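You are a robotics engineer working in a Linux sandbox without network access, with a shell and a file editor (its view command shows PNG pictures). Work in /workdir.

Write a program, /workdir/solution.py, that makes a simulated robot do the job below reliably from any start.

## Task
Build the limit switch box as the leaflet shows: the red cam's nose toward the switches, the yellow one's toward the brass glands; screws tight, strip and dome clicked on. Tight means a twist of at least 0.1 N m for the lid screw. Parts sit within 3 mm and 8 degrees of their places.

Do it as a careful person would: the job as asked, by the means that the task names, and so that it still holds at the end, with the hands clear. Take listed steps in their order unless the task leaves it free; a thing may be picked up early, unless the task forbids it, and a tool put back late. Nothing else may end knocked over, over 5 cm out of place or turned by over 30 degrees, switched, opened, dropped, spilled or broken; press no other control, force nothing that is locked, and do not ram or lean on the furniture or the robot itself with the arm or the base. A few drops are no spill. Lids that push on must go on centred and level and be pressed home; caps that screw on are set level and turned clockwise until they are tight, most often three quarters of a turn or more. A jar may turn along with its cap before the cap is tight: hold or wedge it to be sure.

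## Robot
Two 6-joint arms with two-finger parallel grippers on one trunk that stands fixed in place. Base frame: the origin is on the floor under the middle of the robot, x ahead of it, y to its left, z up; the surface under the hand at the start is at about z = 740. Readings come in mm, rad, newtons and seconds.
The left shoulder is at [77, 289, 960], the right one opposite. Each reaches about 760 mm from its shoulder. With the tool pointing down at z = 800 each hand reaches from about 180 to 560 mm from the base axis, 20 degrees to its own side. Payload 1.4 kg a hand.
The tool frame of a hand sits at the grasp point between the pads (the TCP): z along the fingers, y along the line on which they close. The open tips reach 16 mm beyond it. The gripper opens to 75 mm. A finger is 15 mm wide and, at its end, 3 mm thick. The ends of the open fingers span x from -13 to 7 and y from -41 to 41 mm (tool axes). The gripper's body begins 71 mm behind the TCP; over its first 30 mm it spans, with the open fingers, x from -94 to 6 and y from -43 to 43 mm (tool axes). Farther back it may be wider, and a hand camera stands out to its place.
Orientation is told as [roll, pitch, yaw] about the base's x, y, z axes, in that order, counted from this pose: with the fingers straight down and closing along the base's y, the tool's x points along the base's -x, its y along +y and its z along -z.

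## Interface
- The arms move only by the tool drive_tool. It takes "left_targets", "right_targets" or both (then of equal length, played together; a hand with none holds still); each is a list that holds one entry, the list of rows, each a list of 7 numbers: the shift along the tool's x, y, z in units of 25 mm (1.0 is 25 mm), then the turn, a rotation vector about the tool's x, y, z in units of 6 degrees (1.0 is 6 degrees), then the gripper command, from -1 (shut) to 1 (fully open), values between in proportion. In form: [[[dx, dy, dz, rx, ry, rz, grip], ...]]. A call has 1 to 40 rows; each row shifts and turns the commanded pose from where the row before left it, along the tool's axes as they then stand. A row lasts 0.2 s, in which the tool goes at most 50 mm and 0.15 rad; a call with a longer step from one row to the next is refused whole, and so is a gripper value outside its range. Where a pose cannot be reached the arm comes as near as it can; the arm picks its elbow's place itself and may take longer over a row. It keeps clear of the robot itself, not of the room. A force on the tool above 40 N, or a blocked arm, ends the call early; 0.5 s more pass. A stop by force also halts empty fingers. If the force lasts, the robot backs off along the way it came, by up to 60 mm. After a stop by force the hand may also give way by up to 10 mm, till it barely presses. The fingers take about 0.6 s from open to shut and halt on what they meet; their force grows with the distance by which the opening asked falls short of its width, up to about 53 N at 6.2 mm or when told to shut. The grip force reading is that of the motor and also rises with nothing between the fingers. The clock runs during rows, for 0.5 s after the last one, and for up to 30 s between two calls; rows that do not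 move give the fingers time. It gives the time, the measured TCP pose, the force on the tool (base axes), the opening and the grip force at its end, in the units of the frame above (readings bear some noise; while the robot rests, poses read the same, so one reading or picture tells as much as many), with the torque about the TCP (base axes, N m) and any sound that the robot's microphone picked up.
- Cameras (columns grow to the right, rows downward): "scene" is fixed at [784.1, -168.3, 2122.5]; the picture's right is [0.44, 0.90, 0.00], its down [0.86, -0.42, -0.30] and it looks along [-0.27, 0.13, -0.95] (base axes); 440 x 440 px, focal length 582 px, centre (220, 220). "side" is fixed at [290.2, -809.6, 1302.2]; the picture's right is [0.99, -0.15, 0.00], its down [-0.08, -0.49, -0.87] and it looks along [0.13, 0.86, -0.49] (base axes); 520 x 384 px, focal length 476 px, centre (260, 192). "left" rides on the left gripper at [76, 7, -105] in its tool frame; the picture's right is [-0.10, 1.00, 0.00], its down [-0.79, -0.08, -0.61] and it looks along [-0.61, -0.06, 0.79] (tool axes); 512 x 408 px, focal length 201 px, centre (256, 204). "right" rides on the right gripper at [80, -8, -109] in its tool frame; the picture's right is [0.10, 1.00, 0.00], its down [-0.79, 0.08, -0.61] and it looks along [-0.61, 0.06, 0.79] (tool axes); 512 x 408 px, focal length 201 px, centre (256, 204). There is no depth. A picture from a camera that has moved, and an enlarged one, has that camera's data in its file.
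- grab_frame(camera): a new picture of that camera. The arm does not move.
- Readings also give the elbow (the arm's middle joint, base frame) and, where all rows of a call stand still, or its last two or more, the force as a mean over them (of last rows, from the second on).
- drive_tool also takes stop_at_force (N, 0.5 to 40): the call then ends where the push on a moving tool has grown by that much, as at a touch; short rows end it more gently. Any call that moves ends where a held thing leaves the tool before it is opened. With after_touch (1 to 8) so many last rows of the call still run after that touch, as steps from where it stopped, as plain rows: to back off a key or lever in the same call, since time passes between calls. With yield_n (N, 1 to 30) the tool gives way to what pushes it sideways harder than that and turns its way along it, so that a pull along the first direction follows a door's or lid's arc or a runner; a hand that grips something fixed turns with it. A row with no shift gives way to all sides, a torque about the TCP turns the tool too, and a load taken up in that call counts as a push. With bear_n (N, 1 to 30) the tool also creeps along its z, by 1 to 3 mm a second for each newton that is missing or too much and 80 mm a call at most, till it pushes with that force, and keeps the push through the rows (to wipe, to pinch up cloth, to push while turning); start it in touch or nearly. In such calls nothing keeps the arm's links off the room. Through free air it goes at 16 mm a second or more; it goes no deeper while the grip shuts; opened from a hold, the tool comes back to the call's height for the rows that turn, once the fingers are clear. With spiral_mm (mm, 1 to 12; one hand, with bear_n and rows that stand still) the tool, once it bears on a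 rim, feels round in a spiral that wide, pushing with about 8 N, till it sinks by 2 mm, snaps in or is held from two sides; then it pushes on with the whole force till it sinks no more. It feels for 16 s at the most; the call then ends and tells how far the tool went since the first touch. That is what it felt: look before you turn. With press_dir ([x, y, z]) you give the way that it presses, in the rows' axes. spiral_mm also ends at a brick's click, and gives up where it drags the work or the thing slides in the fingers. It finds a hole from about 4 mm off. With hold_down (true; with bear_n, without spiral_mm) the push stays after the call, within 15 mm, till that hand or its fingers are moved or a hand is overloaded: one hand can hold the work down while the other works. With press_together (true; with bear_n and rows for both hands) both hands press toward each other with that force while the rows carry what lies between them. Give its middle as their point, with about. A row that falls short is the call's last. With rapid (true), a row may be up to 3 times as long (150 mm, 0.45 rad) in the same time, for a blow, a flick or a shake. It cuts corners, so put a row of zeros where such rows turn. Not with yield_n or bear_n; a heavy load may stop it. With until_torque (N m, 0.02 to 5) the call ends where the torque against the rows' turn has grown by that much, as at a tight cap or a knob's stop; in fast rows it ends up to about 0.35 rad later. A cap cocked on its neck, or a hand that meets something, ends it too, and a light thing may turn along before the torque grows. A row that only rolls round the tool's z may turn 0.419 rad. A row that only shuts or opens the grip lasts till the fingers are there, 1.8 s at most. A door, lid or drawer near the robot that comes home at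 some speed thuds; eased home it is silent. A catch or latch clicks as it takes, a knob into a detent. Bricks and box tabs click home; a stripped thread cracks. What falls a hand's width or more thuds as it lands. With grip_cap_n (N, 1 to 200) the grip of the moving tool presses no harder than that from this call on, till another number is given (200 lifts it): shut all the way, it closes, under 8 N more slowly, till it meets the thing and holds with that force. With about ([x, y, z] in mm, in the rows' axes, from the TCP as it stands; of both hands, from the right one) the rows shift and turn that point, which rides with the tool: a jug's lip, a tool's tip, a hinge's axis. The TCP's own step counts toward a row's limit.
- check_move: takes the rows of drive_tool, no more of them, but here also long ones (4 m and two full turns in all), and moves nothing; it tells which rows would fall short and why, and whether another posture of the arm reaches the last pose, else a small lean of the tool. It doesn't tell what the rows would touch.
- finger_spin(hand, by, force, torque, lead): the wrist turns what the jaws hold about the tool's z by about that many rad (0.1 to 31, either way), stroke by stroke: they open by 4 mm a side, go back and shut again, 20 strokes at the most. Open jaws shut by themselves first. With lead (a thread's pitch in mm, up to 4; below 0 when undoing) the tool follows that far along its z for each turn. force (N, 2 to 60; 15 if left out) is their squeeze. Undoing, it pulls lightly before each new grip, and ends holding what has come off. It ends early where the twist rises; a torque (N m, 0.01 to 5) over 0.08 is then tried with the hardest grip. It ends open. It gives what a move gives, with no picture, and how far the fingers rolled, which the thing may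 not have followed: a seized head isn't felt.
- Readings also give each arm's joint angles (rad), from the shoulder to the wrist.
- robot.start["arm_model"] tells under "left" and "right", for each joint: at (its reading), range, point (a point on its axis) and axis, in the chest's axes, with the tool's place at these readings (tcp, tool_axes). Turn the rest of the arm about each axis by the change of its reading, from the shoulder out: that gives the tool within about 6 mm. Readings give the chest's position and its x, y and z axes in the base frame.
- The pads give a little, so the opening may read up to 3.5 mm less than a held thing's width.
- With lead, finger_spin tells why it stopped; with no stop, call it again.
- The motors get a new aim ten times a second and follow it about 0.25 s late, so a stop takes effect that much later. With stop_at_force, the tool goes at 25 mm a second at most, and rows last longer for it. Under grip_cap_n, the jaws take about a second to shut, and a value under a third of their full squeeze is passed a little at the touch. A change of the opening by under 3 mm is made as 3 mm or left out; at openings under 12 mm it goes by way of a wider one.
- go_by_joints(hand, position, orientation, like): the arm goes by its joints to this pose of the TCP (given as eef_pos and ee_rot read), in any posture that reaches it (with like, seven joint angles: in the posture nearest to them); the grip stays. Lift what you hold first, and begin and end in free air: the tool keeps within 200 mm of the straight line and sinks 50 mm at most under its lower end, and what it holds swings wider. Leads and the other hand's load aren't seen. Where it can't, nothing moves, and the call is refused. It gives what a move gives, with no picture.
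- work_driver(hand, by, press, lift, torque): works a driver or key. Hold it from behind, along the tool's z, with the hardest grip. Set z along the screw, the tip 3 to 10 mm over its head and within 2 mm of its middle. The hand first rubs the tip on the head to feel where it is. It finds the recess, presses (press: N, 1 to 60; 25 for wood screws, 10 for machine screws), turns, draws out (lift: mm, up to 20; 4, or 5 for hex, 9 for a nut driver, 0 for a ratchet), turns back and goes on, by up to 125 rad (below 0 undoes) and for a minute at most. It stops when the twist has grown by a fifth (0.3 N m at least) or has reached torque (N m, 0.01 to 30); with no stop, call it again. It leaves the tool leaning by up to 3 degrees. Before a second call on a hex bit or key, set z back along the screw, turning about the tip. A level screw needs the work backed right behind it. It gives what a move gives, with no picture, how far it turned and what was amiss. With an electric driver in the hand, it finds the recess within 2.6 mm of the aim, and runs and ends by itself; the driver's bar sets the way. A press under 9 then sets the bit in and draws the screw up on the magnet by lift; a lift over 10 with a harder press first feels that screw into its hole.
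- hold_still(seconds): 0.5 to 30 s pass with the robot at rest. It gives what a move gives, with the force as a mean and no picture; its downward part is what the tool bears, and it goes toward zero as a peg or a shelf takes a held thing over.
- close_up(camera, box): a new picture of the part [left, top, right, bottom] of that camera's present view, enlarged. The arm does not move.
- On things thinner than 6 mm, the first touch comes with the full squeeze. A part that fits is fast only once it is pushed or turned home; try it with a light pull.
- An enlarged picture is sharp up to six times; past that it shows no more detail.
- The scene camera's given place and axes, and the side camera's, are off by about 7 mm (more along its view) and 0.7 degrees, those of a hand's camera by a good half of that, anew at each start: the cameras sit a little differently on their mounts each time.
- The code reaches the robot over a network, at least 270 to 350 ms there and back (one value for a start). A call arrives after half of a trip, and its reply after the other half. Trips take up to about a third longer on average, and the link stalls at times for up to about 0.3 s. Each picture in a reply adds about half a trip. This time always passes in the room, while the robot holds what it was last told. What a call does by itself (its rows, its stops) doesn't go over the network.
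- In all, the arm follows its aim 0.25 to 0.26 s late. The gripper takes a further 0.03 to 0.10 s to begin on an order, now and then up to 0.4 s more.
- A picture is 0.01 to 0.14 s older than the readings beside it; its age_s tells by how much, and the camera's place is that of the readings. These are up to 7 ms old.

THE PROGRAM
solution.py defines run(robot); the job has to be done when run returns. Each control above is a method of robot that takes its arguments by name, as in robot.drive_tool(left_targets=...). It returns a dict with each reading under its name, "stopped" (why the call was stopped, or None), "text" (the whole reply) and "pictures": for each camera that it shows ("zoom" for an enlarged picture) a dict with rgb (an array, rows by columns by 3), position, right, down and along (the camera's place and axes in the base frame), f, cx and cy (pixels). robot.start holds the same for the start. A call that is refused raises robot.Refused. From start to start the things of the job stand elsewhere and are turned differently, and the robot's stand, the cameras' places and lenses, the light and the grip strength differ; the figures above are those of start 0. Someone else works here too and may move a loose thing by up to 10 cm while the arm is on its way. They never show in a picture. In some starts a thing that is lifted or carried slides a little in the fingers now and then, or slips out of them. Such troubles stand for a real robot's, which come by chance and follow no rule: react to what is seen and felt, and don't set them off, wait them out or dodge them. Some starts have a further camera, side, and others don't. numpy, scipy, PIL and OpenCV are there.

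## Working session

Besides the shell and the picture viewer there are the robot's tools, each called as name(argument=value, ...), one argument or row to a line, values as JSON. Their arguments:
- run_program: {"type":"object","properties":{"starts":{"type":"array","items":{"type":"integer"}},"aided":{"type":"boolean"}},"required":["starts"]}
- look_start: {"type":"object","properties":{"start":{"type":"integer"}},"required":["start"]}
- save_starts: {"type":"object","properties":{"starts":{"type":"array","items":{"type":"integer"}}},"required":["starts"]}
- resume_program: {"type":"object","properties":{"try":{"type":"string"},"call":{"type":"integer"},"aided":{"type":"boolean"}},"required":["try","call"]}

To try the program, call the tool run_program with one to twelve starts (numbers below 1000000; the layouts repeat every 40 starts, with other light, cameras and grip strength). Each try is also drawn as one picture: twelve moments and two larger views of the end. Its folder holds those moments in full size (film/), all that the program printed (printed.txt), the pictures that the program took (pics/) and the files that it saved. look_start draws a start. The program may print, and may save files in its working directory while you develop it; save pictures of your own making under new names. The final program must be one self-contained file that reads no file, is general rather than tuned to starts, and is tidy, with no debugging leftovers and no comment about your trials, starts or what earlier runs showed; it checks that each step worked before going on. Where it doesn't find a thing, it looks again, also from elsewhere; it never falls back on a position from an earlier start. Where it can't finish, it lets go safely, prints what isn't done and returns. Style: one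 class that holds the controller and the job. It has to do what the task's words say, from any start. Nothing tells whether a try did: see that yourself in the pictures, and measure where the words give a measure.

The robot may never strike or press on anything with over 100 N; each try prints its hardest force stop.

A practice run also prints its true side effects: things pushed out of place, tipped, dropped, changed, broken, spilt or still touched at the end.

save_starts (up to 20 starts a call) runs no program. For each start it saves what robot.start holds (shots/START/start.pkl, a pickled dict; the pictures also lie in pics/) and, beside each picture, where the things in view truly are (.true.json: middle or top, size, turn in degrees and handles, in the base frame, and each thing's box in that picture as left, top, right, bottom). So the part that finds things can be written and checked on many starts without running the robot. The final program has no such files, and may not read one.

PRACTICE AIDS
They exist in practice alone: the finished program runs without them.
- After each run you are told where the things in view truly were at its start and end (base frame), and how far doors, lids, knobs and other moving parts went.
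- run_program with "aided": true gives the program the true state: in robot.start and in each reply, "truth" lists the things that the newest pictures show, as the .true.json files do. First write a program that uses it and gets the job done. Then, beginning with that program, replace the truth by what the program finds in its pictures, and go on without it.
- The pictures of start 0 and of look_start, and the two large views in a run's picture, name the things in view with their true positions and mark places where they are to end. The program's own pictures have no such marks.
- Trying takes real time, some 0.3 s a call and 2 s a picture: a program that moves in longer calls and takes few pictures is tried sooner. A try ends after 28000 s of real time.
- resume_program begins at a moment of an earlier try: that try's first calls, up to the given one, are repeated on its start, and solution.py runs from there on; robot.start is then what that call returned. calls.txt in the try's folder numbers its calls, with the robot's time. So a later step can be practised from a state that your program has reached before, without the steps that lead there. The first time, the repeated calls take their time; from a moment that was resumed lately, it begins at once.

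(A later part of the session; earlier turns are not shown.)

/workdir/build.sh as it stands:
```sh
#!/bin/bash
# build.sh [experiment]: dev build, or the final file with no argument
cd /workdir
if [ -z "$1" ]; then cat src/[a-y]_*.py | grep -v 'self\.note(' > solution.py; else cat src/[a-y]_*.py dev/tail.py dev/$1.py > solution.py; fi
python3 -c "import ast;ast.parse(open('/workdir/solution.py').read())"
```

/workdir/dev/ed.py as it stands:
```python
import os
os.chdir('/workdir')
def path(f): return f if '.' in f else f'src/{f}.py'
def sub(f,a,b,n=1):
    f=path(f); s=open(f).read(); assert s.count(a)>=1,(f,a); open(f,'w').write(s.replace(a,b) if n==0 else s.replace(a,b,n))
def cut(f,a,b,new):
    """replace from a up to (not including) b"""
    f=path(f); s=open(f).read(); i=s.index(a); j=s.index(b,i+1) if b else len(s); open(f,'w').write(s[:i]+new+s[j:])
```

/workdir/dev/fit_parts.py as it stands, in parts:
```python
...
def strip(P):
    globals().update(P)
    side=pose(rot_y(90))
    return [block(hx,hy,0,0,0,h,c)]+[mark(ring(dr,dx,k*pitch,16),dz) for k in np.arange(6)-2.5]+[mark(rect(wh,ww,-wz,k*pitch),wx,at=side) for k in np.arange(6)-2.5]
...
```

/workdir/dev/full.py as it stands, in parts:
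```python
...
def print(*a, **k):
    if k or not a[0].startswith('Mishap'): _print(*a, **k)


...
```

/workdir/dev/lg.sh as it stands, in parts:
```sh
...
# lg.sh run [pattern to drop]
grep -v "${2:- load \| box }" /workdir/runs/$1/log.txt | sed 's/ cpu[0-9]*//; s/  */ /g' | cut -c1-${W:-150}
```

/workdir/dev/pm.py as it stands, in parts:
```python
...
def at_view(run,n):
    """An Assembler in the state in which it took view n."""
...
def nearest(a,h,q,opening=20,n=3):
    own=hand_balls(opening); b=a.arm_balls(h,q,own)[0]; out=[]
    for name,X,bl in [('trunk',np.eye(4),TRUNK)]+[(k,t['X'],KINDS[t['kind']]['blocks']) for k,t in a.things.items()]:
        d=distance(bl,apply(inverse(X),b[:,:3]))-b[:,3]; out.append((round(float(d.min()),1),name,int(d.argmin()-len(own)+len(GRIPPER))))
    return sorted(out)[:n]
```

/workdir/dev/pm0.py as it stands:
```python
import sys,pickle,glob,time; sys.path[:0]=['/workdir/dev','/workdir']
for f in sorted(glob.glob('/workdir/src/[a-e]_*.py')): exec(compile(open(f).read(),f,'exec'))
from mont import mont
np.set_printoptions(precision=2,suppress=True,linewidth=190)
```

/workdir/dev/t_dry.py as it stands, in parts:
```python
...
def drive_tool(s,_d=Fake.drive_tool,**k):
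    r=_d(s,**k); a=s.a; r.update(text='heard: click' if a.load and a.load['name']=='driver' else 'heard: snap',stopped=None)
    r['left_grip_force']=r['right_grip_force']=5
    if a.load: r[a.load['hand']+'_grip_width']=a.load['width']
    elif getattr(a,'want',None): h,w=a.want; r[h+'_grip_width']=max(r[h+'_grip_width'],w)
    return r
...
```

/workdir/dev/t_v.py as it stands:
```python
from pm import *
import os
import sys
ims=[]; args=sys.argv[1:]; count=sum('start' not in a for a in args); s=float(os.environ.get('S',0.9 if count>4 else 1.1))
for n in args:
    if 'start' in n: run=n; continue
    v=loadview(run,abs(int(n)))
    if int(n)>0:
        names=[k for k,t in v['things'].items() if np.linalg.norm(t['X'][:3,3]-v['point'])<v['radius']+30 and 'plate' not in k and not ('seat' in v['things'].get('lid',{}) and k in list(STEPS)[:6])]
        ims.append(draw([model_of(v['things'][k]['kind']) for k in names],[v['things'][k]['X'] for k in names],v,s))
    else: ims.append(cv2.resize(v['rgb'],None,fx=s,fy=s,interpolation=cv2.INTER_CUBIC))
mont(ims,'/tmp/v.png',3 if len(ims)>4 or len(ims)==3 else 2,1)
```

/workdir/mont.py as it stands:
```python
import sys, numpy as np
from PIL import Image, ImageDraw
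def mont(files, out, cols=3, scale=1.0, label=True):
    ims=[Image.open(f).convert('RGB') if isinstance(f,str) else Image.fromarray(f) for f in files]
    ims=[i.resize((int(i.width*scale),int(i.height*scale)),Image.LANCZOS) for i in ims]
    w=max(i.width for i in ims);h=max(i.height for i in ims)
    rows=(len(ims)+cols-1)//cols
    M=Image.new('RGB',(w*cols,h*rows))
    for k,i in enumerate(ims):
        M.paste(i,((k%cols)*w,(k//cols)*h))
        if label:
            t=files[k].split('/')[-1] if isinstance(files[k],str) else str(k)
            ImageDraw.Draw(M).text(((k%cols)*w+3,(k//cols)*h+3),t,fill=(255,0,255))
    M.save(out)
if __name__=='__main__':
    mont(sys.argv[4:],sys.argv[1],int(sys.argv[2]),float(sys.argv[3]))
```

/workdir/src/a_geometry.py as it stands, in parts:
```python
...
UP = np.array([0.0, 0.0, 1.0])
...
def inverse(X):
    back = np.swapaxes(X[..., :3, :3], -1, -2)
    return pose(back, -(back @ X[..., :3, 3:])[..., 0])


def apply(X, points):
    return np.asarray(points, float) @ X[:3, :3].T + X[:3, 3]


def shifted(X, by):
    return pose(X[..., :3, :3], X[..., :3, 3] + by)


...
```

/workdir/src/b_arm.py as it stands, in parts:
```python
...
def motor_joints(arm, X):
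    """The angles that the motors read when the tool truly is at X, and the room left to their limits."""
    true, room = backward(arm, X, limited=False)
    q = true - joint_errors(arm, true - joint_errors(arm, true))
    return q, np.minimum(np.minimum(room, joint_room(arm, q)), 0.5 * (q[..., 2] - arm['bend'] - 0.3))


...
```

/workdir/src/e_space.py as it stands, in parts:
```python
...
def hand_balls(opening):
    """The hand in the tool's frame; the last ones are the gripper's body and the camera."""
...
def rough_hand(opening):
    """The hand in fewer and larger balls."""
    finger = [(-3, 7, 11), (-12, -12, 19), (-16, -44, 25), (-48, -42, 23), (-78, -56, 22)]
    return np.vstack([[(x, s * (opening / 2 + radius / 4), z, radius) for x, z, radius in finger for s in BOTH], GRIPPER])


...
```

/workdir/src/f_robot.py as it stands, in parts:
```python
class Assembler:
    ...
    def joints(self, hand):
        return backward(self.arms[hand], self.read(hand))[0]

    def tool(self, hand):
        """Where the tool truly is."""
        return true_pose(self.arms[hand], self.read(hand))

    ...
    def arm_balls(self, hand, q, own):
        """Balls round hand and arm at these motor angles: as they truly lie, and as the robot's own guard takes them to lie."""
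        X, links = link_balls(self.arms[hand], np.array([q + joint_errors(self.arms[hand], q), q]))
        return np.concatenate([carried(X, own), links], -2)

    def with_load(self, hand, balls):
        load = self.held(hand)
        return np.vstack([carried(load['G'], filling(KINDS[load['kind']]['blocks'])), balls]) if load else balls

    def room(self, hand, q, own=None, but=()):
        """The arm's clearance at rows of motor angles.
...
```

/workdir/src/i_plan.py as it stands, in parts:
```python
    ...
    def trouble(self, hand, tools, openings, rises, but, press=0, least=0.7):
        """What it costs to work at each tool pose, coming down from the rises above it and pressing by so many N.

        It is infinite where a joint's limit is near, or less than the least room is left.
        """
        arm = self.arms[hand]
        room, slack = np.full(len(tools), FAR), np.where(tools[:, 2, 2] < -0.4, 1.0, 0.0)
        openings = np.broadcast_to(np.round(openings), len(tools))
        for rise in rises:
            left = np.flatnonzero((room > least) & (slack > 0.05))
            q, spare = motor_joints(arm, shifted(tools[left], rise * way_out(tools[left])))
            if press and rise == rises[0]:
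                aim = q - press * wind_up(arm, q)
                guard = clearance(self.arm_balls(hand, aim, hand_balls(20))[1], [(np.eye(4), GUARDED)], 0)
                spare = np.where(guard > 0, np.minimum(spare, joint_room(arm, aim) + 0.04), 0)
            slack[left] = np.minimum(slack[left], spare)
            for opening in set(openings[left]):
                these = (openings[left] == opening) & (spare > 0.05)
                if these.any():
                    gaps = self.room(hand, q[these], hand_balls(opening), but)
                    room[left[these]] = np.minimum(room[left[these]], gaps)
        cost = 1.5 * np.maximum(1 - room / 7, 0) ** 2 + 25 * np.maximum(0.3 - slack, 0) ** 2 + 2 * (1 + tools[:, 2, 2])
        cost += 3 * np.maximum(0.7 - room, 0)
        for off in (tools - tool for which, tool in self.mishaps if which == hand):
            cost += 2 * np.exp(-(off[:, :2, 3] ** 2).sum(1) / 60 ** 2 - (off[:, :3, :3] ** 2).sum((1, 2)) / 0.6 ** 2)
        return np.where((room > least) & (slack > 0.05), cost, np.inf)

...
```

```bash
cd /workdir/dev; export OMP_NUM_THREADS=1 OPENBLAS_NUM_THREADS=1; python3 t_v.py 043_start102 -365 -366 -438 043_start97 -369 -370 -438; cat > t_a.py <<'E'
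from pm import *
for run,n in (('043_start102',365),('043_start102',438),('043_start97',369),('043_start97',438)):
    a,v=at_view(run,n); h=v['hand']
    T=inverse(a.things['base']['X'])@v['tool']
    print(run,n,T[:3].round(2).tolist(), 'shaft top in tool', apply(inverse(T),[0,0,113.]))
    a.things.pop('red cam'); print(nearest(a,h,a.joints(h),23,4))
E
python3 t_a.py
```

```text
043_start102 365 [[0.96, -0.0, 0.26, 1.74], [-0.0, -1.0, 0.01, 0.58], [0.26, -0.01, -0.96, 67.47]] shaft top in tool [ 10.36   0.12 -44.38]
[(-1.0, 'upper switch', -53), (3.6, 'base', -39), (8.5, 'spacer', -53), (10.9, 'lower switch', -75)]
043_start102 438 [[-0.89, -0.46, 0.0, -0.57], [-0.46, 0.89, 0.01, -0.13], [-0.0, 0.0, -1.0, 62.01]] shaft top in tool [ -0.71   0.11 -50.99]
[(4.4, 'upper switch', -55), (5.4, 'lower switch', -87), (5.9, 'base', -92), (16.1, 'spacer', -67)]
043_start97 369 [[0.97, 0.0, 0.26, -2.3], [0.0, -1.0, -0.0, 0.08], [0.26, 0.0, -0.97, 68.63]] shaft top in tool [ 13.83   0.24 -42.22]
[(0.5, 'upper switch', -54), (2.5, 'base', -53), (8.4, 'spacer', -66), (10.4, 'lower switch', -76)]
043_start97 438 [[-0.84, 0.24, 0.48, -3.72], [0.21, 0.97, -0.12, 0.94], [-0.5, -0.0, -0.87, 63.18]] shaft top in tool [-28.07  -0.14 -41.34]
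[(3.1, 'upper switch', -42), (6.7, 'base', -89), (10.8, 'lower switch', -68), (16.2, 'spacer', -42)]
```

View /tmp/v.png

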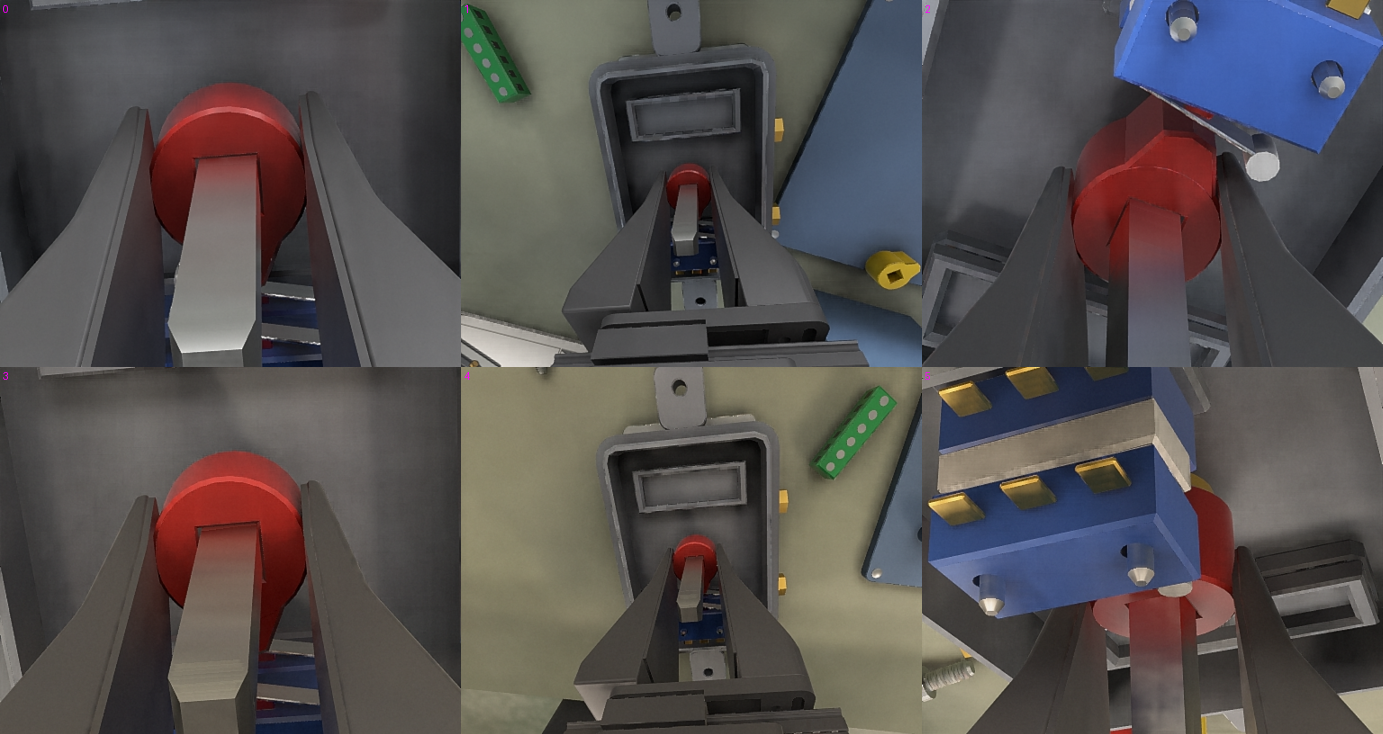

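```bash
cd /workdir/dev; export OMP_NUM_THREADS=1 OPENBLAS_NUM_THREADS=1; cat > e_tmp.py <<'E'
from ed import *
sub('i_plan','''        for rise in rises:
            left = np.flatnonzero((room > least) & (slack > 0.05))''','''        for rise, shut_by in [*[(rise, 0) for rise in rises], (rises[0], 8)]:
            left = np.flatnonzero((room > least) & (slack > 0.05))''')
sub('i_plan','hand_balls(opening), but)\n                    room[left','hand_balls(opening - shut_by), but)\n                    room[left')
E
python3 e_tmp.py; f(){ awk "/STATE $2/,/STATE $3/" ../runs/043_start$1/log.txt | grep -v -E " (box|load|watch) " | sed 's/ cpu[0-9]*//; s/  */ /g' | cut -c1-170; }; f 104 tighten_the_first tighten_the_second | awk '!/running/ || NR%3==0'; echo; f 95 tighten_the_first tighten_the_second | awk '!/running/ || NR%3==0'
```

```text
[757 1548s] STATE tighten_the_first_screw
[757 1548s] DRIVING second screw 1.29 41.59
[766 1583s] HOLD [ 5.18 -1.85 -3.03 -1.37 -0.72 -0.32] [-0.8, 1.5, 18.9]
[772 1591s] SLID [-10.21 -1.15 10.68 0.25 -6.72 -0.44]
[773 1591s] OFFSET [ 6.79 7.65 17.92 3.95 -2.14 -0.55] [0.0, -0.2, -3.4]
[777 1597s] OFFSET [-0.73 -0.32 8.76 -0.24 0.15 0.69] [-0.3, -0.8, -1.9]
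[781 1604s] OFFSET [-0.99 1.28 -4.92 0.28 0.51 -0.59] [3.8, -1.7, -1.8]
[783 1610s] running [ 16.04 -48.36 -49.51] [4.6, -0.9, -1.7] [0.02, 0.05, -0.03]
[786 1613s] running [ 18.25 -53.2 -54.5 ] [0.0, -0.8, -3.7] [0.03, 0.05, 0.0]
[789 1617s] running [ 19.58 -58.79 -58.55] [1.9, -0.4, -2.6] [0.07, 0.0, 0.05]
[792 1620s] running [ 18.42 -63.77 -60.7 ] [1.1, -0.9, -2.1] [-0.02, 0.02, -0.01]
[795 1623s] running [ 17.52 -66.14 -63.39] [2.5, -0.7, -0.2] [0.22, -0.06, -0.02]
[798 1626s] running [ 17.23 -65.93 -63.81] [5.1, -1.0, 1.1] [0.06, -0.02, 0.04]
[806 1652s] MISHAP the second screw did not come tight
[814 1673s] DRIVING second screw 2.36 34.91
[823 1710s] HOLD [-1.64 0.37 -2.4 0.18 0.91 0.74] [-0.4, 0.7, 19.7]
[825 1710s] SLID [ 0.5 0.38 -3.76 -0.05 1.46 0.08]
[829 1714s] OFFSET [ 1.93 -2.59 19.31 -0.83 -0.62 0.22] [0.4, 0.4, -2.5]
[833 1720s] OFFSET [-0.66 0.96 8.55 -0.18 0.28 0.04] [0.9, -0.2, -2.6]
[837 1725s] OFFSET [-0.47 -0.26 7.99 -0.1 0.18 -0.23] [0.6, -0.7, -2.3]
[841 1732s] OFFSET [-0.92 0.21 -3.7 -0.21 0.27 -0.11] [0.4, 0.5, -2.1]
[844 1740s] running [-7.52 1.53 -7.39] [0.2, -0.3, 6.5] [-0.05, -0.11, 0.0]
[847 1743s] running [ 23.97 -61.01 -55.65] [-0.6, 1.1, -1.9] [0.01, 0.02, -0.03]
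[850 1746s] running [ 23.03 -61.7 -56.03] [1.4, 0.2, -3.3] [-0.04, 0.02, 0.0]
[853 1749s] running [ 23.02 -61.56 -56.97] [3.5, -0.9, 0.0] [-0.11, 0.01, 0.04]
[856 1752s] running [ 23. -62.12 -58.65] [-1.7, 4.5, 3.2] [-0.35, 0.06, 0.12]
[859 1756s] running [ 23.19 -62.47 -59.4 ] [1.9, -0.6, 4.6] [-0.05, 0.05, -0.01]
[866 1780s] MISHAP the second screw did not come tight
[874 1803s] DRIVING second screw 3.52 36.3
[882 1833s] HOLD [ 4.56 -0.94 -4.13 -0.18 -1.06 -0.84] [0.4, 0.1, 15.8]
[884 1833s] SLID [ 7.02 0.61 -3.81 -1.14 3.93 -1.08]
[888 1838s] OFFSET [-1.64 -2.4 19.57 -0.39 0.32 -0.77] [0.2, -0.5, -3.3]
[892 1847s] SLID [0.01 0.03 0.17 0.69 0.01 1.02]
[893 1847s] OFFSET [-0.56 -0.83 8.71 0.14 -0.01 -0.59] [0.0, 0.5, -3.9]
[897 1852s] OFFSET [-0.42 0.21 8.09 -0.04 -0.16 0.43] [0.9, 0.4, -2.9]
[901 1859s] OFFSET [-1.6 2.5 -0.05 0.88 0.6 0.05] [0.0, 0.5, 0.0]
[904 1867s] running [-0.16 0.42 -5. ] [-0.5, -0.4, 7.5] [-0.09, -0.03, -0.01]
[907 1871s] running [-0.13 0.12 -8.49] [-0.8, -0.1, 9.8] [0.02, -0.06, 0.21]
 [908] drive_tool {} None heard: click
[915 1888s] CONFIRM second screw 0.0 [0. 0. 0. 0. 0. 0.]
[919 1899s] CONFIRM second screw 0.92 [ 0.17 0.47 0.78 1.67 0.81 -0.02]
[919 1899s] STATE tighten_the_second_screw

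[918 1903s] STATE tighten_the_first_screw
[918 1903s] DRIVING second screw 1.89 36.58
[927 1937s] HOLD [ 0.54 -1.21 -6.96 -0.56 -0.13 -0.47] [0.1, -0.9, 17.1]
[933 1946s] SLID [-0.82 0.29 0.79 0.2 -0.35 0.39]
[934 1946s] OFFSET [-2.56 2.57 20.74 1.32 0.18 -0.79] [0.5, -0.5, -3.0]
[938 1952s] OFFSET [ 0.13 0.88 9.05 -0.04 -0.01 0.28] [0.2, -0.9, -3.2]
[942 1959s] OFFSET [-2.42 0.92 1.2 0.32 0.88 -0.37] [-1.0, 0.2, 1.2]
[944 1966s] running [-6.32 1.69 0.24] [2.7, -2.9, 2.4] [-0.16, -0.25, 0.03]
[947 1970s] running [-7.96 2.85 -0.44] [1.3, -0.4, 1.2] [-0.26, -0.29, 0.04]
[950 1973s] running [-8.67 2.64 -0.65] [3.0, -1.1, 1.8] [-0.2, -0.36, 0.01]
[953 1976s] running [-9.31 2.85 -0.86] [3.4, -2.0, 3.8] [-0.18, -0.45, -0.03]
[956 1980s] running [-9.78 2.99 -1.64] [1.4, 0.1, 3.4] [-0.15, -0.56, 0.02]
[959 1983s] running [-10.01 3.38 -3. ] [2.5, -1.0, 4.0] [-0.21, -0.54, -0.01]
[967 2002s] MISHAP the second screw did not come tight
[975 2024s] DRIVING second screw 3.59 36.21
[985 2064s] HOLD [ 0.16 0.18 -8.42 0.27 -0.37 -0.55] [0.2, 0.4, 17.9]
[990 2069s] SLID [-1.01 0.12 0.94 -0.75 -0.23 -1.02]
[991 2069s] OFFSET [ 1.14 3.29 19.52 1. -0.49 0.56] [0.2, 0.6, -3.7]
[995 2075s] OFFSET [ 0.09 -0.29 8.55 0.1 0.25 -0.16] [0.4, 0.2, -2.4]
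[999 2082s] OFFSET [ 0.01 -2.19 -2.15 -0.46 -0.11 0.26] [-0.6, -0.2, -1.1]
[1000 2088s] running [-0.92 0.92 -4.51] [0.8, -0.9, 5.2] [-0.15, -0.06, -0.01]
[1003 2091s] running [-2.01 1.21 -6.73] [-0.4, 0.0, 6.3] [-0.15, -0.09, 0.16]
 [1004] drive_tool {} None heard: click
[1012 2109s] CONFIRM second screw 0.88 [ 0.35 -0.16 0.1 -0.89 -0.32 -0.08]
[1012 2109s] STATE tighten_the_second_screw
```

```bash
cd /workdir/dev; cat > t_a.py <<'E'
import glob,re
for f in sorted(glob.glob('../runs/04[23]_start*/log.txt'))+sorted(glob.glob('../runs/038_start*/log.txt')):
    L=[re.sub(r'\s+',' ',re.sub(r'^\[\d+ \d+s cpu\d+\]','',l)).strip() for l in open(f)]
    off=None; runs=[]; tilt=0
    for l in L:
        if l.startswith('DRIVING'): tilt=l.split()[-1]
        if l.startswith('OFFSET'): off=l
        if l.startswith('running'): runs.append(l)
        elif runs and ('CONFIRM' in l or 'MISHAP' in l):
            n=lambda s:[float(x) for x in re.findall(r'-?\d+\.?\d*',s)]
            o=n(off); a=n(runs[0]); b=n(runs[-1])
            print(f[8:-8][-3:],'%2.0f'%float(tilt),'off %4.1f %4.1f %4.1f F%4.1f'%(*o[:3],o[8]),'| %4.1f %4.1f %5.1f F%4.1f'%(*a[:3],a[5]),'| %4.1f %4.1f %5.1f F%4.1f'%(*b[:3],b[5]),len(runs),'FAIL' if 'MISHAP' in l else ''); runs=[]
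E
python3 t_a.py
```

```text
t81 30 off  2.1 -1.7  2.2 F-0.4 |  4.2 -3.4  -0.3 F 4.9 |  4.6 -3.5  -4.7 F 5.7 5 
t81 31 off -0.6  0.9  1.0 F-1.0 |  0.3 -1.6  -1.9 F 9.0 | -0.6 -2.3  -6.5 F11.2 6 
t82 36 off -0.2 -2.6  1.4 F-1.1 |  0.1 -4.4  -2.9 F 6.3 | -0.3 -4.7  -7.0 F 5.4 4 
t82 37 off  0.2  2.4  0.6 F-2.3 | -0.2 -0.6  -3.1 F 5.8 | -0.3 -1.1  -8.0 F10.5 6 
t83 40 off -0.2  0.0  0.8 F-1.2 |  1.4 -2.3  -3.6 F 6.8 |  2.0 -2.5  -7.7 F 7.6 6 
t83 40 off -0.5  2.9 -3.4 F-2.7 |  1.1 -1.1  -9.7 F 5.3 |  1.6 -2.3 -15.6 F 6.8 6 
t84 30 off -0.1 -1.9  0.6 F-0.5 | -1.3 -4.4  -2.3 F 7.3 | -1.1 -5.0  -7.4 F 6.2 7 
t84 31 off  0.1  0.8  0.7 F 2.5 | -0.6 -1.5  -1.6 F 6.5 | -0.8 -2.1  -7.3 F 7.3 8 
t85 46 off  0.2 -0.6  0.4 F-1.1 |  0.1  2.0  -6.0 F 6.3 | -1.6  2.5 -11.0 F 9.1 5 
t85 46 off  0.3  2.2  0.4 F-1.7 | -2.2  5.2  -5.6 F 6.4 | -3.8  5.9 -10.2 F11.1 5 
t87 42 off -0.2 -0.5  0.9 F-1.7 | -0.2  2.2  -3.5 F 9.6 | -0.1  3.6  -8.0 F 9.8 5 
t87 40 off  0.3 -0.7  0.3 F-0.3 | -0.8  2.1  -4.3 F 7.7 | -1.1  2.5  -8.1 F 7.4 4 
t88 40 off  1.1 -2.7  2.1 F-1.3 |  3.5 -5.1  -2.1 F 5.2 |  4.3 -5.8  -7.0 F10.5 6 
t88 41 off  0.5  1.9  0.6 F-0.2 | -0.2 -0.8  -2.7 F 7.1 | -0.6 -2.7  -8.9 F11.0 9 
t91 40 off  0.2  2.7  1.2 F 0.0 |  0.4  5.2  -1.0 F 4.7 | -0.3  5.8  -6.4 F 8.1 7 
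t91 39 off  0.1 -0.6  0.8 F 1.5 | -0.8  1.4  -2.2 F 7.1 | -1.5  2.7  -6.1 F 8.5 6 
100 40 off  0.1  0.0  1.3 F 0.3 |  0.6 -2.7  -2.1 F 6.5 |  2.0 -3.5  -6.2 F 7.4 5 
100 39 off -2.5 -1.6  1.3 F 0.3 | -3.8 -4.1  -1.8 F 6.2 | -4.0 -5.6  -6.7 F 9.7 7 
101 36 off  0.1 -0.3  1.3 F-0.5 | -0.6  2.8  -2.2 F 6.7 | -0.7  4.0  -7.7 F 7.0 7 
101 36 off -0.4 -1.6  0.6 F 1.3 | -0.8  1.1  -2.8 F 6.4 | -0.2  2.5  -8.0 F 8.7 7 
102 35 off  1.8 -2.0  1.3 F 0.3 |  5.2 -3.4  -1.1 F 2.2 |  6.9 -5.8  -6.6 F 5.3 10 
102 36 off -0.8 -2.2  1.4 F 2.0 | -0.8 -5.2  -1.8 F 5.8 | -0.9 -7.9  -7.8 F11.7 10 
103 30 off -0.1 -0.1  1.3 F-0.6 |  1.2 -2.6  -1.3 F 5.4 |  1.2 -3.4  -6.2 F 8.6 7 
103 31 off -0.1  0.4  1.1 F-0.4 |  0.1 -2.0  -2.2 F 5.5 |  1.3 -2.4  -7.4 F 9.8 7 
104 40 off  1.6 -2.8  1.9 F 1.6 |  2.5 -5.2  -1.1 F 5.9 |  4.2 -5.6  -5.7 F 5.9 6 
104 42 off -1.0  1.3 -4.9 F-1.8 | 15.5 -46.8 -47.9 F-3.0 | 17.8 -65.2 -64.0 F 0.8 18 FAIL
104 35 off -0.9  0.2 -3.7 F-2.1 | -3.0 -1.1  -7.4 F 6.7 | 23.2 -62.5 -59.4 F 4.6 18 FAIL
104 36 off -1.6  2.5 -0.1 F 0.0 | -0.5  0.5  -3.3 F 7.5 |  0.1  0.4  -8.6 F10.3 7 
t93 36 off  0.6  1.9  1.2 F-0.5 | -1.0 -1.0  -2.3 F 6.8 | -1.5 -1.5  -7.0 F 7.0 6 
t93 35 off -0.3 -2.2  0.9 F-1.4 | -0.9 -5.0  -2.9 F10.4 | -0.6 -5.6  -7.7 F12.8 7 
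t94 45 off  2.4  2.0  1.6 F 0.6 |  5.0  6.1  -3.9 F 7.2 |  3.9  7.3  -7.8 F 7.6 5 
t94 47 off  2.1  0.4  2.3 F 2.6 | -1.3  2.8  -3.4 F 5.7 | -1.9  4.3  -8.1 F 7.0 6 
t95 35 off  0.9  2.5  0.2 F 0.6 |  0.1  7.2  -1.8 F 1.5 | -1.1 10.5  -7.8 F 8.1 16 
t95 37 off -2.4  0.9  1.2 F 1.2 | -6.8  2.2   0.2 F 1.2 | -10.5  3.6  -4.1 F 3.0 18 FAIL
t95 36 off  0.0 -2.2 -2.1 F-1.1 | -0.9  0.9  -4.5 F 5.2 | -1.3  2.0  -7.0 F 5.2 5 
t96 35 off  0.1  0.3  0.8 F-0.6 |  1.6 -2.7  -2.8 F 9.9 |  2.1 -1.9  -6.7 F 6.9 6 
t96 35 off -1.4 -1.7  0.3 F 0.3 | -1.2 -4.3  -3.9 F 7.2 | -1.7 -4.6  -7.9 F11.6 6 FAIL
t96 37 off -0.2  0.0 -4.4 F-0.9 |  0.4 -2.1  -7.8 F 9.9 |  0.4 -2.1  -7.8 F 9.9 1 
t97 40 off -0.0  2.0 -0.5 F-2.5 |  0.5  5.7  -4.3 F 5.4 |  1.5  6.7  -8.2 F10.0 6 
t97 41 off -1.6  2.6  0.9 F-1.1 | -1.4  5.1  -2.3 F 5.5 | -1.5  6.0  -6.4 F 7.7 7 
t98 37 off  2.3 -1.8  1.9 F 2.2 |  3.0 -3.3  -0.9 F 5.2 |  3.3 -4.0  -5.8 F 7.4 6 
t98 38 off -0.3  0.3  0.0 F-2.8 | -0.1 -3.3  -3.4 F 9.5 | -0.3 -4.1  -8.8 F11.9 7 
t99 30 off  0.3 -0.8  0.7 F-1.7 |  0.1  1.6  -2.6 F 5.9 |  0.6  3.0  -8.3 F 7.7 7 
t99 28 off  0.1  1.9  1.2 F 2.0 | -1.3  3.6  -2.3 F 6.3 | -1.7  4.5  -7.1 F 8.9 7 
t69 40 off  0.1  0.5  1.0 F 0.0 |  2.3 -2.5  -3.6 F11.7 |  3.3 -3.5  -7.8 F 8.3 5 
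t69 40 off -0.3 -0.1  1.0 F 2.3 | -1.3 -2.7  -2.5 F 4.9 | -0.5 -5.2  -8.9 F 9.9 9 
t70 30 off  0.2 -0.5  1.0 F 0.1 | -0.3  2.4  -1.3 F 5.9 | -0.8  2.5  -6.4 F 9.3 6 
t70 30 off -1.5  0.8  1.3 F 1.0 | -4.3  2.3  -0.9 F 5.2 | -5.6  2.5  -5.9 F 9.3 7 
t71 37 off  0.4  0.4  0.3 F-0.7 |  1.3  3.9  -2.1 F 3.7 |  0.2  4.6  -6.7 F 7.5 9 
t71 41 off  0.1  0.0  0.8 F 2.1 | -0.5  2.5  -0.9 F 4.2 | -1.1  3.5  -6.2 F 7.7 10 
t74 41 off  1.6  2.5  1.2 F-0.1 |  1.6  6.4  -2.6 F13.0 |  1.8  7.9  -7.4 F 8.1 7 
t74 42 off  0.2 -1.4 -0.7 F-0.3 | -2.2  1.2  -4.5 F 7.1 | -3.5  1.9  -8.0 F 7.6 5 
t75 36 off  0.2  2.3  0.3 F 0.2 |  0.2  5.5  -2.6 F 6.1 | -0.6  6.1  -7.6 F10.8 6 
t75 38 off  1.0 -2.5  2.1 F-0.5 | -0.3  0.6  -1.3 F 6.2 | -0.4  1.9  -6.4 F 7.9 7 
t76 31 off  0.0  2.0  0.8 F-1.4 |  0.4  4.5  -2.4 F 5.1 | -0.7  5.4  -8.4 F 8.4 8 
t76 31 off  0.2 -1.8  1.0 F-0.7 | -0.6  0.4  -2.9 F 7.3 | -1.1  0.7  -7.5 F 9.7 6 
t77 30 off  2.2 -1.1  1.3 F 0.2 |  3.8 -2.1  -1.6 F 6.2 |  4.6 -2.4  -6.2 F 8.6 5 
t77 31 off -0.8 -2.2  1.4 F 0.4 | -1.5 -4.5  -1.1 F 6.5 | -1.6 -5.2  -7.2 F11.6 8 
t78 51 off -0.2  0.4  0.9 F-0.9 |  0.3 -2.3  -3.4 F 4.5 |  1.7 -3.5  -8.8 F 9.0 8 
t78 53 off -0.0  0.2  0.2 F 0.4 | -0.3 -3.3  -4.9 F 4.2 | -0.5 -4.7  -9.4 F 8.2 7 
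t79 41 off  0.4  0.1  0.5 F-0.2 |  0.5 -3.1  -3.7 F 7.2 |  1.9 -3.6  -9.2 F 7.5 6 FAIL
t79 41 off -0.5  1.7 -3.3 F-3.5 |  2.4 -1.5  -7.6 F 6.6 |  2.4 -1.5  -7.6 F 6.6 1 
t79 41 off -1.3 -2.4  1.6 F-2.3 | -1.3 -5.3  -2.8 F 5.1 | -2.0 -6.8  -8.4 F 7.9 8 
t86 38 off  0.6 -1.5  0.1 F-1.6 |  0.2  1.4  -3.5 F 6.1 | -0.5  2.0  -8.9 F 9.2 7 
```

```bash
cd /workdir/dev; f(){ awk "/STATE $2/,/STATE $3/" ../runs/043_start$1/log.txt | grep -v -E " (box|load|watch|running) " | sed 's/ cpu[0-9]*//; s/  */ /g' | cut -c1-260; }; f 96 tighten_the_first tighten_the_second ; echo; f 99 tighten_the_first put_the_driver
```

```text
[680 1344s] STATE tighten_the_first_screw
[680 1344s] DRIVING second screw 1.91 34.99
[688 1377s] HOLD [-1.27 0.24 -0.62 0.68 0.43 0.14] [-1.3, 1.6, 21.1]
[690 1377s] SLID [ 1.15 0.17 -0.88 -0.88 0.57 -1.4 ]
[694 1385s] SLID [-0.02 -0.05 -0.04 -0.28 -0.04 -0.5 ]
[695 1385s] OFFSET [ 0.21 -0.84 14.38 -0.55 -0.12 -0.02] [-1.4, -0.5, -4.0]
[699 1390s] OFFSET [-0.33 0.31 6.82 -0.15 -0.16 0.79] [0.7, -0.7, -3.3]
[703 1398s] OFFSET [-1.43 -1.72 0.26 -0.45 0.69 -0.17] [-0.8, 0.3, 0.3]
 [709] drive_tool {} None heard: click
 [712] drive_tool {} stopped in row 6 (right hand): the force on the tool passed its limit at 40 N (the readings are from after the stop); the commanded pose is now the measured one stopped in row 6 (right hand): the force on the tool passed its limit at 40 N 
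[712 1415s] MISHAP the left arm was stopped on its way
[722 1444s] DRIVING second screw 2.71 36.64
[731 1477s] HOLD [ 2.33 -1.16 -0.84 -0.82 -0.92 -0.02] [0.2, -0.2, 18.9]
[733 1477s] SLID [-0.09 -0. 0.92 -0.13 0.09 -0.06]
[737 1482s] OFFSET [ 2.47 -3.51 15.97 0.25 -0.24 -0.3 ] [-0.1, -0.5, -2.7]
[741 1487s] OFFSET [ 0.92 0.14 8.69 -0.02 -0.05 -0.02] [0.8, -1.1, -3.1]
[744 1492s] SLID [-0.02 0.09 0.07 0.43 0.03 0.8 ]
[745 1492s] OFFSET [ 0.23 -0.57 7.41 -0.21 -0.01 -0.41] [0.8, -0.7, -3.2]
[749 1499s] OFFSET [-0.17 0.02 -4.37 -0.05 0.12 -0.25] [0.9, 1.0, -0.9]
 [750] drive_tool {} None heard: click
[758 1520s] CONFIRM second screw 0.0 [0. 0. 0. 0. 0. 0.]
[762 1529s] CONFIRM second screw 0.88 [ 0.04 -0.1 0.59 0.84 0.43 -0.08]
[762 1529s] STATE tighten_the_second_screw

[771 1616s] STATE tighten_the_first_screw
[771 1616s] DRIVING second screw 3.05 29.87
[779 1644s] HOLD [ 0.35 -0.33 -5.26 -0.37 -0.1 0.03] [0.6, 0.8, 18.6]
 [782] drive_tool {} None left hand out of reach, approached as far as the arm can: row 2 (row 2: the arm would meet the other arm; short by 7.0 mm and 0.0 rad)
[782 1647s] MISHAP the left arm was stopped on its way
 [784] drive_tool {} None right hand out of reach, approached as far as the arm can: row 1 (row 1: the arm would meet the other arm; short by 6.0 mm and 0.017 rad)
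[784 1649s] MISHAP the right arm was stopped on its way
[795 1676s] DRIVING second screw 1.58 28.41
[803 1706s] miss [ 8.77 28.19 50.86 12.49 -0.34 -2.47] [ 0.24 0.98 1.22 1.1 0.76 -1.31] [ 0.01 -0.05 -0.01 0. 0.22 -0. ] [0.0, 0.1, -0.2]
[803 1706s] MISHAP the right hand did not get where it should
[817 1746s] DRIVING second screw 2.41 28.41
[826 1781s] HOLD [ 0.84 -2.45 -5.52 -0.66 -0.19 0.03] [0.5, 0.1, 19.3]
[828 1781s] SLID [-2.98 0.36 1.16 0.28 -1.43 0.77]
[831 1787s] SLID [-1.63 -0.35 6.52 0.14 -1.6 -0.06]
[832 1787s] OFFSET [-4.29 -4.98 13.12 -1.64 0.27 -0.4 ] [-0.1, 0.6, -3.8]
[836 1792s] OFFSET [ 0.16 -1.12 8.33 0.19 0.24 0.29] [-1.1, 0.3, -4.1]
[839 1804s] miss [-0.43 0.84 -3.08 0.23 0.12 0.45] [-0.8 0.37 1.43 1.02 -0.34 -0.8 ] [-0. -0. 0.01 -0.01 0. 0.01] [1.3, 0.3, -2.9]
[842 1804s] OFFSET [ 0.6 -2. 11.35 -0.62 -0.24 -0.69] [1.3, 0.3, -2.9]
[846 1809s] OFFSET [ 0.65 -0.48 8.08 0.11 0.09 0.1 ] [-1.3, 1.7, -3.3]
[850 1817s] OFFSET [ 0.08 1.85 1.24 1.07 -0.44 0.94] [3.6, -2.6, 2.0]
 [857] drive_tool {} None heard: click
[865 1844s] CONFIRM second screw 0.88 [-0.15 0.06 0.77 0.5 0.42 0.36]
[865 1844s] STATE tighten_the_second_screw
[867 1844s] SLID [-1.05 -0.19 0.61 -0.02 -0.53 -0.2 ]
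[871 1858s] OFFSET [ 3.26 2.56 88.06 -0.17 -0.91 -1.28] [2.0, -0.3, -1.5]
[875 1866s] SLID [ 1.03 0.3 -0.15 0.23 0.52 0.88]
[875 1866s] OFFSET [ 0.46 -0.6 72.12 0.02 0.04 0.02] [-0.3, 0.1, -3.3]
[878 1870s] SLID [ 0.17 0. -0.25 -0.12 0.08 -0.31]
[878 1870s] OFFSET [-0.53 -0.57 65.21 0.08 0.07 0.39] [1.7, 0.3, -3.5]
[882 1879s] OFFSET [ 3.28 -0.57 54.21 -0.01 -1.23 0.36] [1.5, 1.0, -3.3]
[885 1884s] OFFSET [-2.08 -0.31 34.08 -0. 1.25 0.04] [-1.9, 0.0, -4.5]
[888 1889s] OFFSET [-1.68 0.33 17.5 0.09 0.49 -0.08] [1.6, -0.8, -2.2]
[891 1894s] OFFSET [-2.18 0.37 1.95 0.12 0.8 -0.07] [-3.2, -0.5, -4.2]
[894 1897s] OFFSET [-1.98 -0.18 0.82 0.09 0.47 0.05] [-1.0, -0.2, -0.7]
[898 1904s] STATE put_the_driver_back
```

```bash
cd /workdir/dev; export OMP_NUM_THREADS=1 OPENBLAS_NUM_THREADS=1; cat > t_a.py <<'E'
from pm import *
def near2(a,ql,qr,which):
    bl=a.arm_balls('left',ql[None],a.with_load('left',rough_hand(42)))[which,0]; br=a.arm_balls('right',qr[None],rough_hand(16))[which,0]
    d=np.linalg.norm(bl[:,None,:3]-br[None,:,:3],axis=-1)-bl[:,None,3]-br[None,:,3]
    o=np.argsort(d.ravel())[:3]
    return [(round(float(d.ravel()[k]),1),int(k//len(br)-len(bl)),int(k%len(br)-len(br))) for k in o]
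for run,ns in (('043_start96',(689,694,702)),('043_start99',(780,))):
  for n in ns:
    a,v=at_view(run,n)
    print(run,n,'true',near2(a,a.joints('left'),a.joints('right'),0),'guard',near2(a,a.aim['left']+a.lead['left'],a.aim['right']+a.lead['right'],1))
    print(a.joints('left'),a.joints('right'),a.lead['right'])
    for dz in (-20,-10,10,30,55):
        q=motor_joints(a.arms['left'],shifted(a.tool('left'),dz*UP))[0]; print('  ',dz,near2(a,q,a.joints('right'),0),near2(a,q+a.lead['left'],a.aim['right']+a.lead['right'],1))
E
python3 t_a.py; grep -n -A3 -B3 "^ *71[0-4]\b" ../runs/043_start96/calls.txt | cut -c1-300 | head -20; grep "\[712\]" ../runs/043_start96/log.txt; ls ../runs/043_start96/film; ls ../runs/043_start96/views | awk -F. '$1>=700 && $1<=735' | tr '\n' ' '
```

```text
043_start96 689 true [(57.6, -35, -10), (57.9, -53, -14), (58.1, -37, -10)] guard [(71.3, -53, -14), (71.8, -35, -8), (71.9, -37, -8)]
[-0.6   0.55  1.07  1.19 -0.58 -1.  ] [ 1.    0.39  1.98  0.82 -0.29  1.46] [ 0.    0.08  0.05 -0.03  0.19  0.  ]
   -20 [(50.4, -35, -10), (55.5, -37, -10), (57.4, -37, -14)] [(60.9, -53, -14), (62.5, -56, -14), (66.3, -33, -8)]
   -10 [(53.7, -35, -10), (56.4, -37, -10), (59.7, -37, -14)] [(63.3, -53, -14), (64.9, -56, -14), (68.3, -33, -8)]
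   10 [(55.2, -53, -14), (56.8, -56, -14), (60.1, -64, -14)] [(70.6, -53, -14), (70.9, -37, -8), (71.8, -35, -8)]
   30 [(52.7, -53, -14), (54.3, -56, -14), (63.0, -64, -14)] [(73.4, -37, -8), (77.8, -35, -8), (79.5, -48, -14)]
   55 [(55.2, -53, -14), (56.8, -56, -14), (70.6, -52, -14)] [(78.2, -50, -14), (78.9, -49, -14), (80.1, -48, -14)]
043_start96 694 true [(47.7, -35, -10), (55.4, -37, -10), (55.9, -33, -14)] guard [(64.7, -37, -10), (64.8, -33, -8), (65.6, -53, -14)]
[-0.6   0.53  1.22  1.06 -0.58 -1.04] [ 1.    0.39  1.98  0.82 -0.29  1.46] [ 0.    0.08  0.05 -0.03  0.19  0.  ]
   -20 [(45.8, -35, -10), (48.1, -33, -14), (48.3, -31, -14)] [(57.3, -37, -10), (57.9, -35, -10), (64.1, -33, -8)]
   -10 [(46.3, -35, -10), (51.6, -33, -14), (54.5, -31, -14)] [(60.2, -37, -10), (62.8, -35, -10), (64.0, -33, -8)]
   10 [(49.8, -35, -10), (55.2, -37, -10), (60.0, -37, -14)] [(65.9, -33, -8), (66.4, -53, -14), (68.0, -56, -14)]
   30 [(56.5, -35, -10), (57.3, -37, -10), (62.5, -53, -14)] [(70.6, -33, -8), (71.3, -35, -8), (71.8, -53, -14)]
   55 [(56.9, -53, -14), (58.4, -56, -14), (64.3, -37, -10)] [(73.5, -37, -8), (77.4, -35, -8), (79.9, -33, -8)]
043_start96 702 true [(44.1, -35, -10), (50.5, -33, -14), (52.3, -31, -14)] guard [(56.2, -37, -10), (57.0, -35, -10), (62.4, -33, -8)]
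[-0.59  0.51  1.31  0.98 -0.59 -1.05] [ 1.    0.39  1.98  0.82 -0.29  1.46] [ 0.    0.08  0.05 -0.03  0.19  0.  ]
   -20 [(41.2, -31, -14), (44.9, -35, -10), (45.2, -33, -14)] [(49.9, -35, -10), (52.3, -37, -10), (59.5, -31, -8)]
   -10 [(44.1, -35, -10), (46.4, -31, -14), (47.4, -33, -14)] [(54.0, -35, -10), (54.2, -37, -10), (60.6, -31, -8)]
   10 [(45.1, -35, -10), (54.2, -37, -10), (54.4, -33, -14)] [(60.4, -37, -10), (61.6, -33, -8), (64.0, -35, -10)]
   30 [(49.4, -35, -10), (53.8, -37, -10), (61.2, -37, -14)] [(64.5, -33, -8), (67.6, -53, -14), (67.6, -35, -8)]
   55 [(58.0, -37, -10), (58.8, -53, -14), (59.1, -35, -10)] [(70.1, -37, -8), (71.7, -35, -8), (72.0, -33, -8)]
043_start99 780 true [(35.7, -31, -5), (40.9, -30, -6), (41.5, -30, -5)] guard [(22.7, -31, -4), (27.9, -31, -5), (28.8, -30, -5)]
[-0.89  0.14  1.58  0.89 -0.1  -0.17] [ 0.49  1.03  1.    1.18  0.51 -1.37] [ 0.    0.12  0.06 -0.03 -0.26  0.  ]
   -20 [(40.8, -31, -5), (41.5, -30, -6), (42.2, -17, -5)] [(23.4, -31, -5), (24.0, -30, -5), (24.4, -31, -4)]
   -10 [(37.8, -31, -5), (40.8, -30, -6), (42.7, -17, -5)] [(23.2, -31, -4), (25.5, -31, -5), (26.1, -30, -5)]
   10 [(34.4, -31, -5), (40.2, -30, -5), (41.8, -30, -6)] [(23.7, -31, -4), (32.3, -31, -5), (32.9, -30, -5)]
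   30 [(34.2, -31, -5), (40.0, -30, -5), (41.9, -31, -4)] [(27.7, -31, -4), (39.7, -33, -4), (41.9, -31, -5)]
   55 [(38.7, -31, -5), (40.7, -31, -4), (44.2, -30, -5)] [(37.2, -31, -4), (43.1, -33, -4), (54.1, -63, -5)]
707-707 1405.3 s drive_tool
708-708 1406.3 s drive_tool
709-709 1407.4 s drive_tool
710:710 1409.8 s drive_tool
711:711 1412.7 s drive_tool
712:712 1414.6 s drive_tool
713:713 1416.4 s drive_tool
714:714 1418.9 s drive_tool
715-715 1420.7 s drive_tool
716-716 1424.4 s drive_tool
717-717 1432.2 s drive_tool
   [712] drive_tool {} stopped in row 6 (right hand): the force on the tool passed its limit at 40 N (the readings are from after the stop); the commanded pose is now the measured one stopped in row 6 (right hand): the force on the tool passed its limit at 40 N (the readings are from after the stop); the commanded pose is now the measured one
00_0s.png
01_52s.png
02_100s.png
03_168s.png
04_266s.png
05_427s.png
06_589s.png
07_814s.png
08_1006s.png
09_1241s.png
10_1450s.png
11_1734s.png
0701.pkl 0702.pkl 0703.pkl 0721.pkl 0722.pkl 0727.pkl 0732.pkl 0733.pkl 0735.pkl 
```

```bash
cd /workdir; cat > solution.py <<'E'
import numpy as np, cv2
from scipy.spatial.transform import Rotation as Rot
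DOWN=np.diag([-1.,1,-1])
def run(robot):
    r=robot.start
    def show(r): print([r[f'{h}_{k}'] for h in ('left','right') for k in ('eef_pos','ft_force')], r['stopped'] and r['stopped'][:60])
    def pics(tag):
        for cam in ('scene','side'):
            try: p=robot.grab_frame(camera=cam)['pictures'][cam]
            except Exception: continue
            d=np.array([300,-50,980.])-p['position']; z=d@p['along']; u=p['cx']+p['f']*(d@p['right'])/z; v=p['cy']+p['f']*(d@p['down'])/z; h=p['f']*260/z
            q=robot.close_up(camera=cam,box=[int(max(u-h,0)),int(max(v-h,0)),int(u+h),int(v+h)])['pictures']['zoom']
            cv2.imwrite(f'{tag}_{cam}.png',np.asarray(q['rgb'])[...,::-1])
    show(r); pics('a')
    for k in range(6):
        R=Rot.from_euler('xyz',r['left_ee_rot']).as_matrix()@DOWN
        r=robot.drive_tool(left_targets=[[[*(R.T@[0,0,9.4/25]).tolist(),0,0,0,-1]]]); show(r)
        if r['stopped']: break
    pics('b')
E
```

```text
(no output)
```

resume_program(
  try="043_start96",
  call=711,
)

```text
start 96: the program ran to its end; ended at 1423 s after 14 calls; force stops 0; side effects: sb lid is still touched; sb driver power is still touched; picture: runs/044_start96/film.png
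truly, at the start (base frame, mm): switch box base middle [511.0, 149.0, 796.0], turned -161.0 degrees; micro switch middle [442.0, 303.0, 753.0], turned -64.0 degrees; micro switch middle [386.0, 248.0, 759.0], turned -85.0 degrees; switch spacer middle [310.0, 136.0, 743.0], turned -4.0 degrees; red cam middle [461.0, 475.0, 748.0], turned -170.0 degrees; yellow cam middle [507.0, 46.0, 748.0], turned 106.0 degrees; switch box lid middle [588.0, -157.0, 777.0], turned 84.0 degrees; beacon drum middle [342.0, -168.0, 752.0], turned 22.0 degrees; terminal strip middle [479.0, -150.0, 756.0], turned 98.0 degrees; lid screw middle [447.0, 30.0, 744.0], turned -71.0 degrees; lid screw middle [440.0, -214.0, 752.0], turned -105.0 degrees; clear dome middle [438.0, -330.0, 760.0], turned -170.0 degrees; electric cross screwdriver middle [579.0, 294.0, 899.0], turned -86.0 degrees
truly, at the end (base frame, mm): switch box base middle [336.0, -35.0, 796.0], turned -158.0 degrees; micro switch middle [366.0, -26.0, 801.0], turned -158.0 degrees; micro switch middle [366.0, -26.0, 785.0], turned -158.0 degrees; switch spacer middle [369.0, -24.0, 793.0], turned 22.0 degrees; red cam middle [339.0, -36.0, 788.0], turned 22.0 degrees; yellow cam middle [335.0, -35.0, 804.0], turned 112.0 degrees; switch box lid middle [337.0, -37.0, 816.0], turned 22.0 degrees; beacon drum middle [342.0, -168.0, 752.0], turned 22.0 degrees; terminal strip middle [304.0, -50.0, 788.0], turned -158.0 degrees; lid screw middle [409.0, -8.0, 788.0], turned -37.0 degrees; lid screw middle [264.0, -67.0, 788.0], turned 129.0 degrees; clear dome middle [438.0, -330.0, 760.0], turned -170.0 degrees; electric cross screwdriver middle [407.0, -7.0, 1014.0], turned 172.0 degrees; way bar (green end pushed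 in: it drives in; red: o middle [408.0, -3.0, 963.0], slid to 5.0 (shut -5.0, open 5.0); electric cross screwdriver shaft middle [408.0, -9.0, 910.0], turned to -3814.7 degrees (shut 0.0, open 360.0); leaflet middle [775.0, 9.0, 873.0], turned -85.0 degrees
truly, parts that move: electric cross screwdriver shaft turns from 0 (shut) to 360 (open) degrees: -3814.7 at the start, -3814.7 to -3814.7 on the way, -3814.7 at the end; way bar (green end pushed in: it drives in; red: o slides from -5 (shut) to 5 (open) mm: 5 at the start, 5 to 5 on the way, 5 at the end
[[409.7, -8.2, 954.4], [1.3, -1.1, -10.8], [303.2, -79.7, 846.3], [-1.6, 2.3, 20.6]] None
[[408.2, -7.5, 966.5], [-3.6, 1.6, -5.7], [303.0, -79.4, 846.3], [-0.2, 0.5, 19.5]] None
[[408.3, -7.9, 978.1], [-0.1, -0.4, -4.3], [302.9, -79.2, 846.4], [0.7, -0.2, 19.0]] None
[[408.7, -7.9, 992.0], [-3.7, 2.4, -5.2], [302.7, -79.0, 846.4], [-4.0, 2.1, 26.6]] None
[[407.8, -7.9, 999.8], [-0.7, 0.2, -3.4], [302.6, -78.9, 846.4], [-3.1, 1.5, 23.5]] None
[[408.6, -7.3, 1009.8], [-5.7, 2.4, -6.3], [302.6, -78.9, 846.4], [1.9, -1.5, 15.8]] None
[[407.0, -8.2, 1019.3], [-5.9, 3.1, -6.3], [302.4, -78.7, 846.4], [-0.8, 0.7, 21.3]] None
```

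```bash
cd /workdir; ./build.sh full; cd runs/044_start96; ls *.png; python3 ../../mont.py /tmp/v.png 2 1.2 a_scene.png a_side.png b_scene.png b_side.png || python3 ../../dev/mont.py /tmp/v.png 2 1.2 a_*.png b_*.png
```

```text
a_scene.png
a_side.png
b_scene.png
b_side.png
film.png
```

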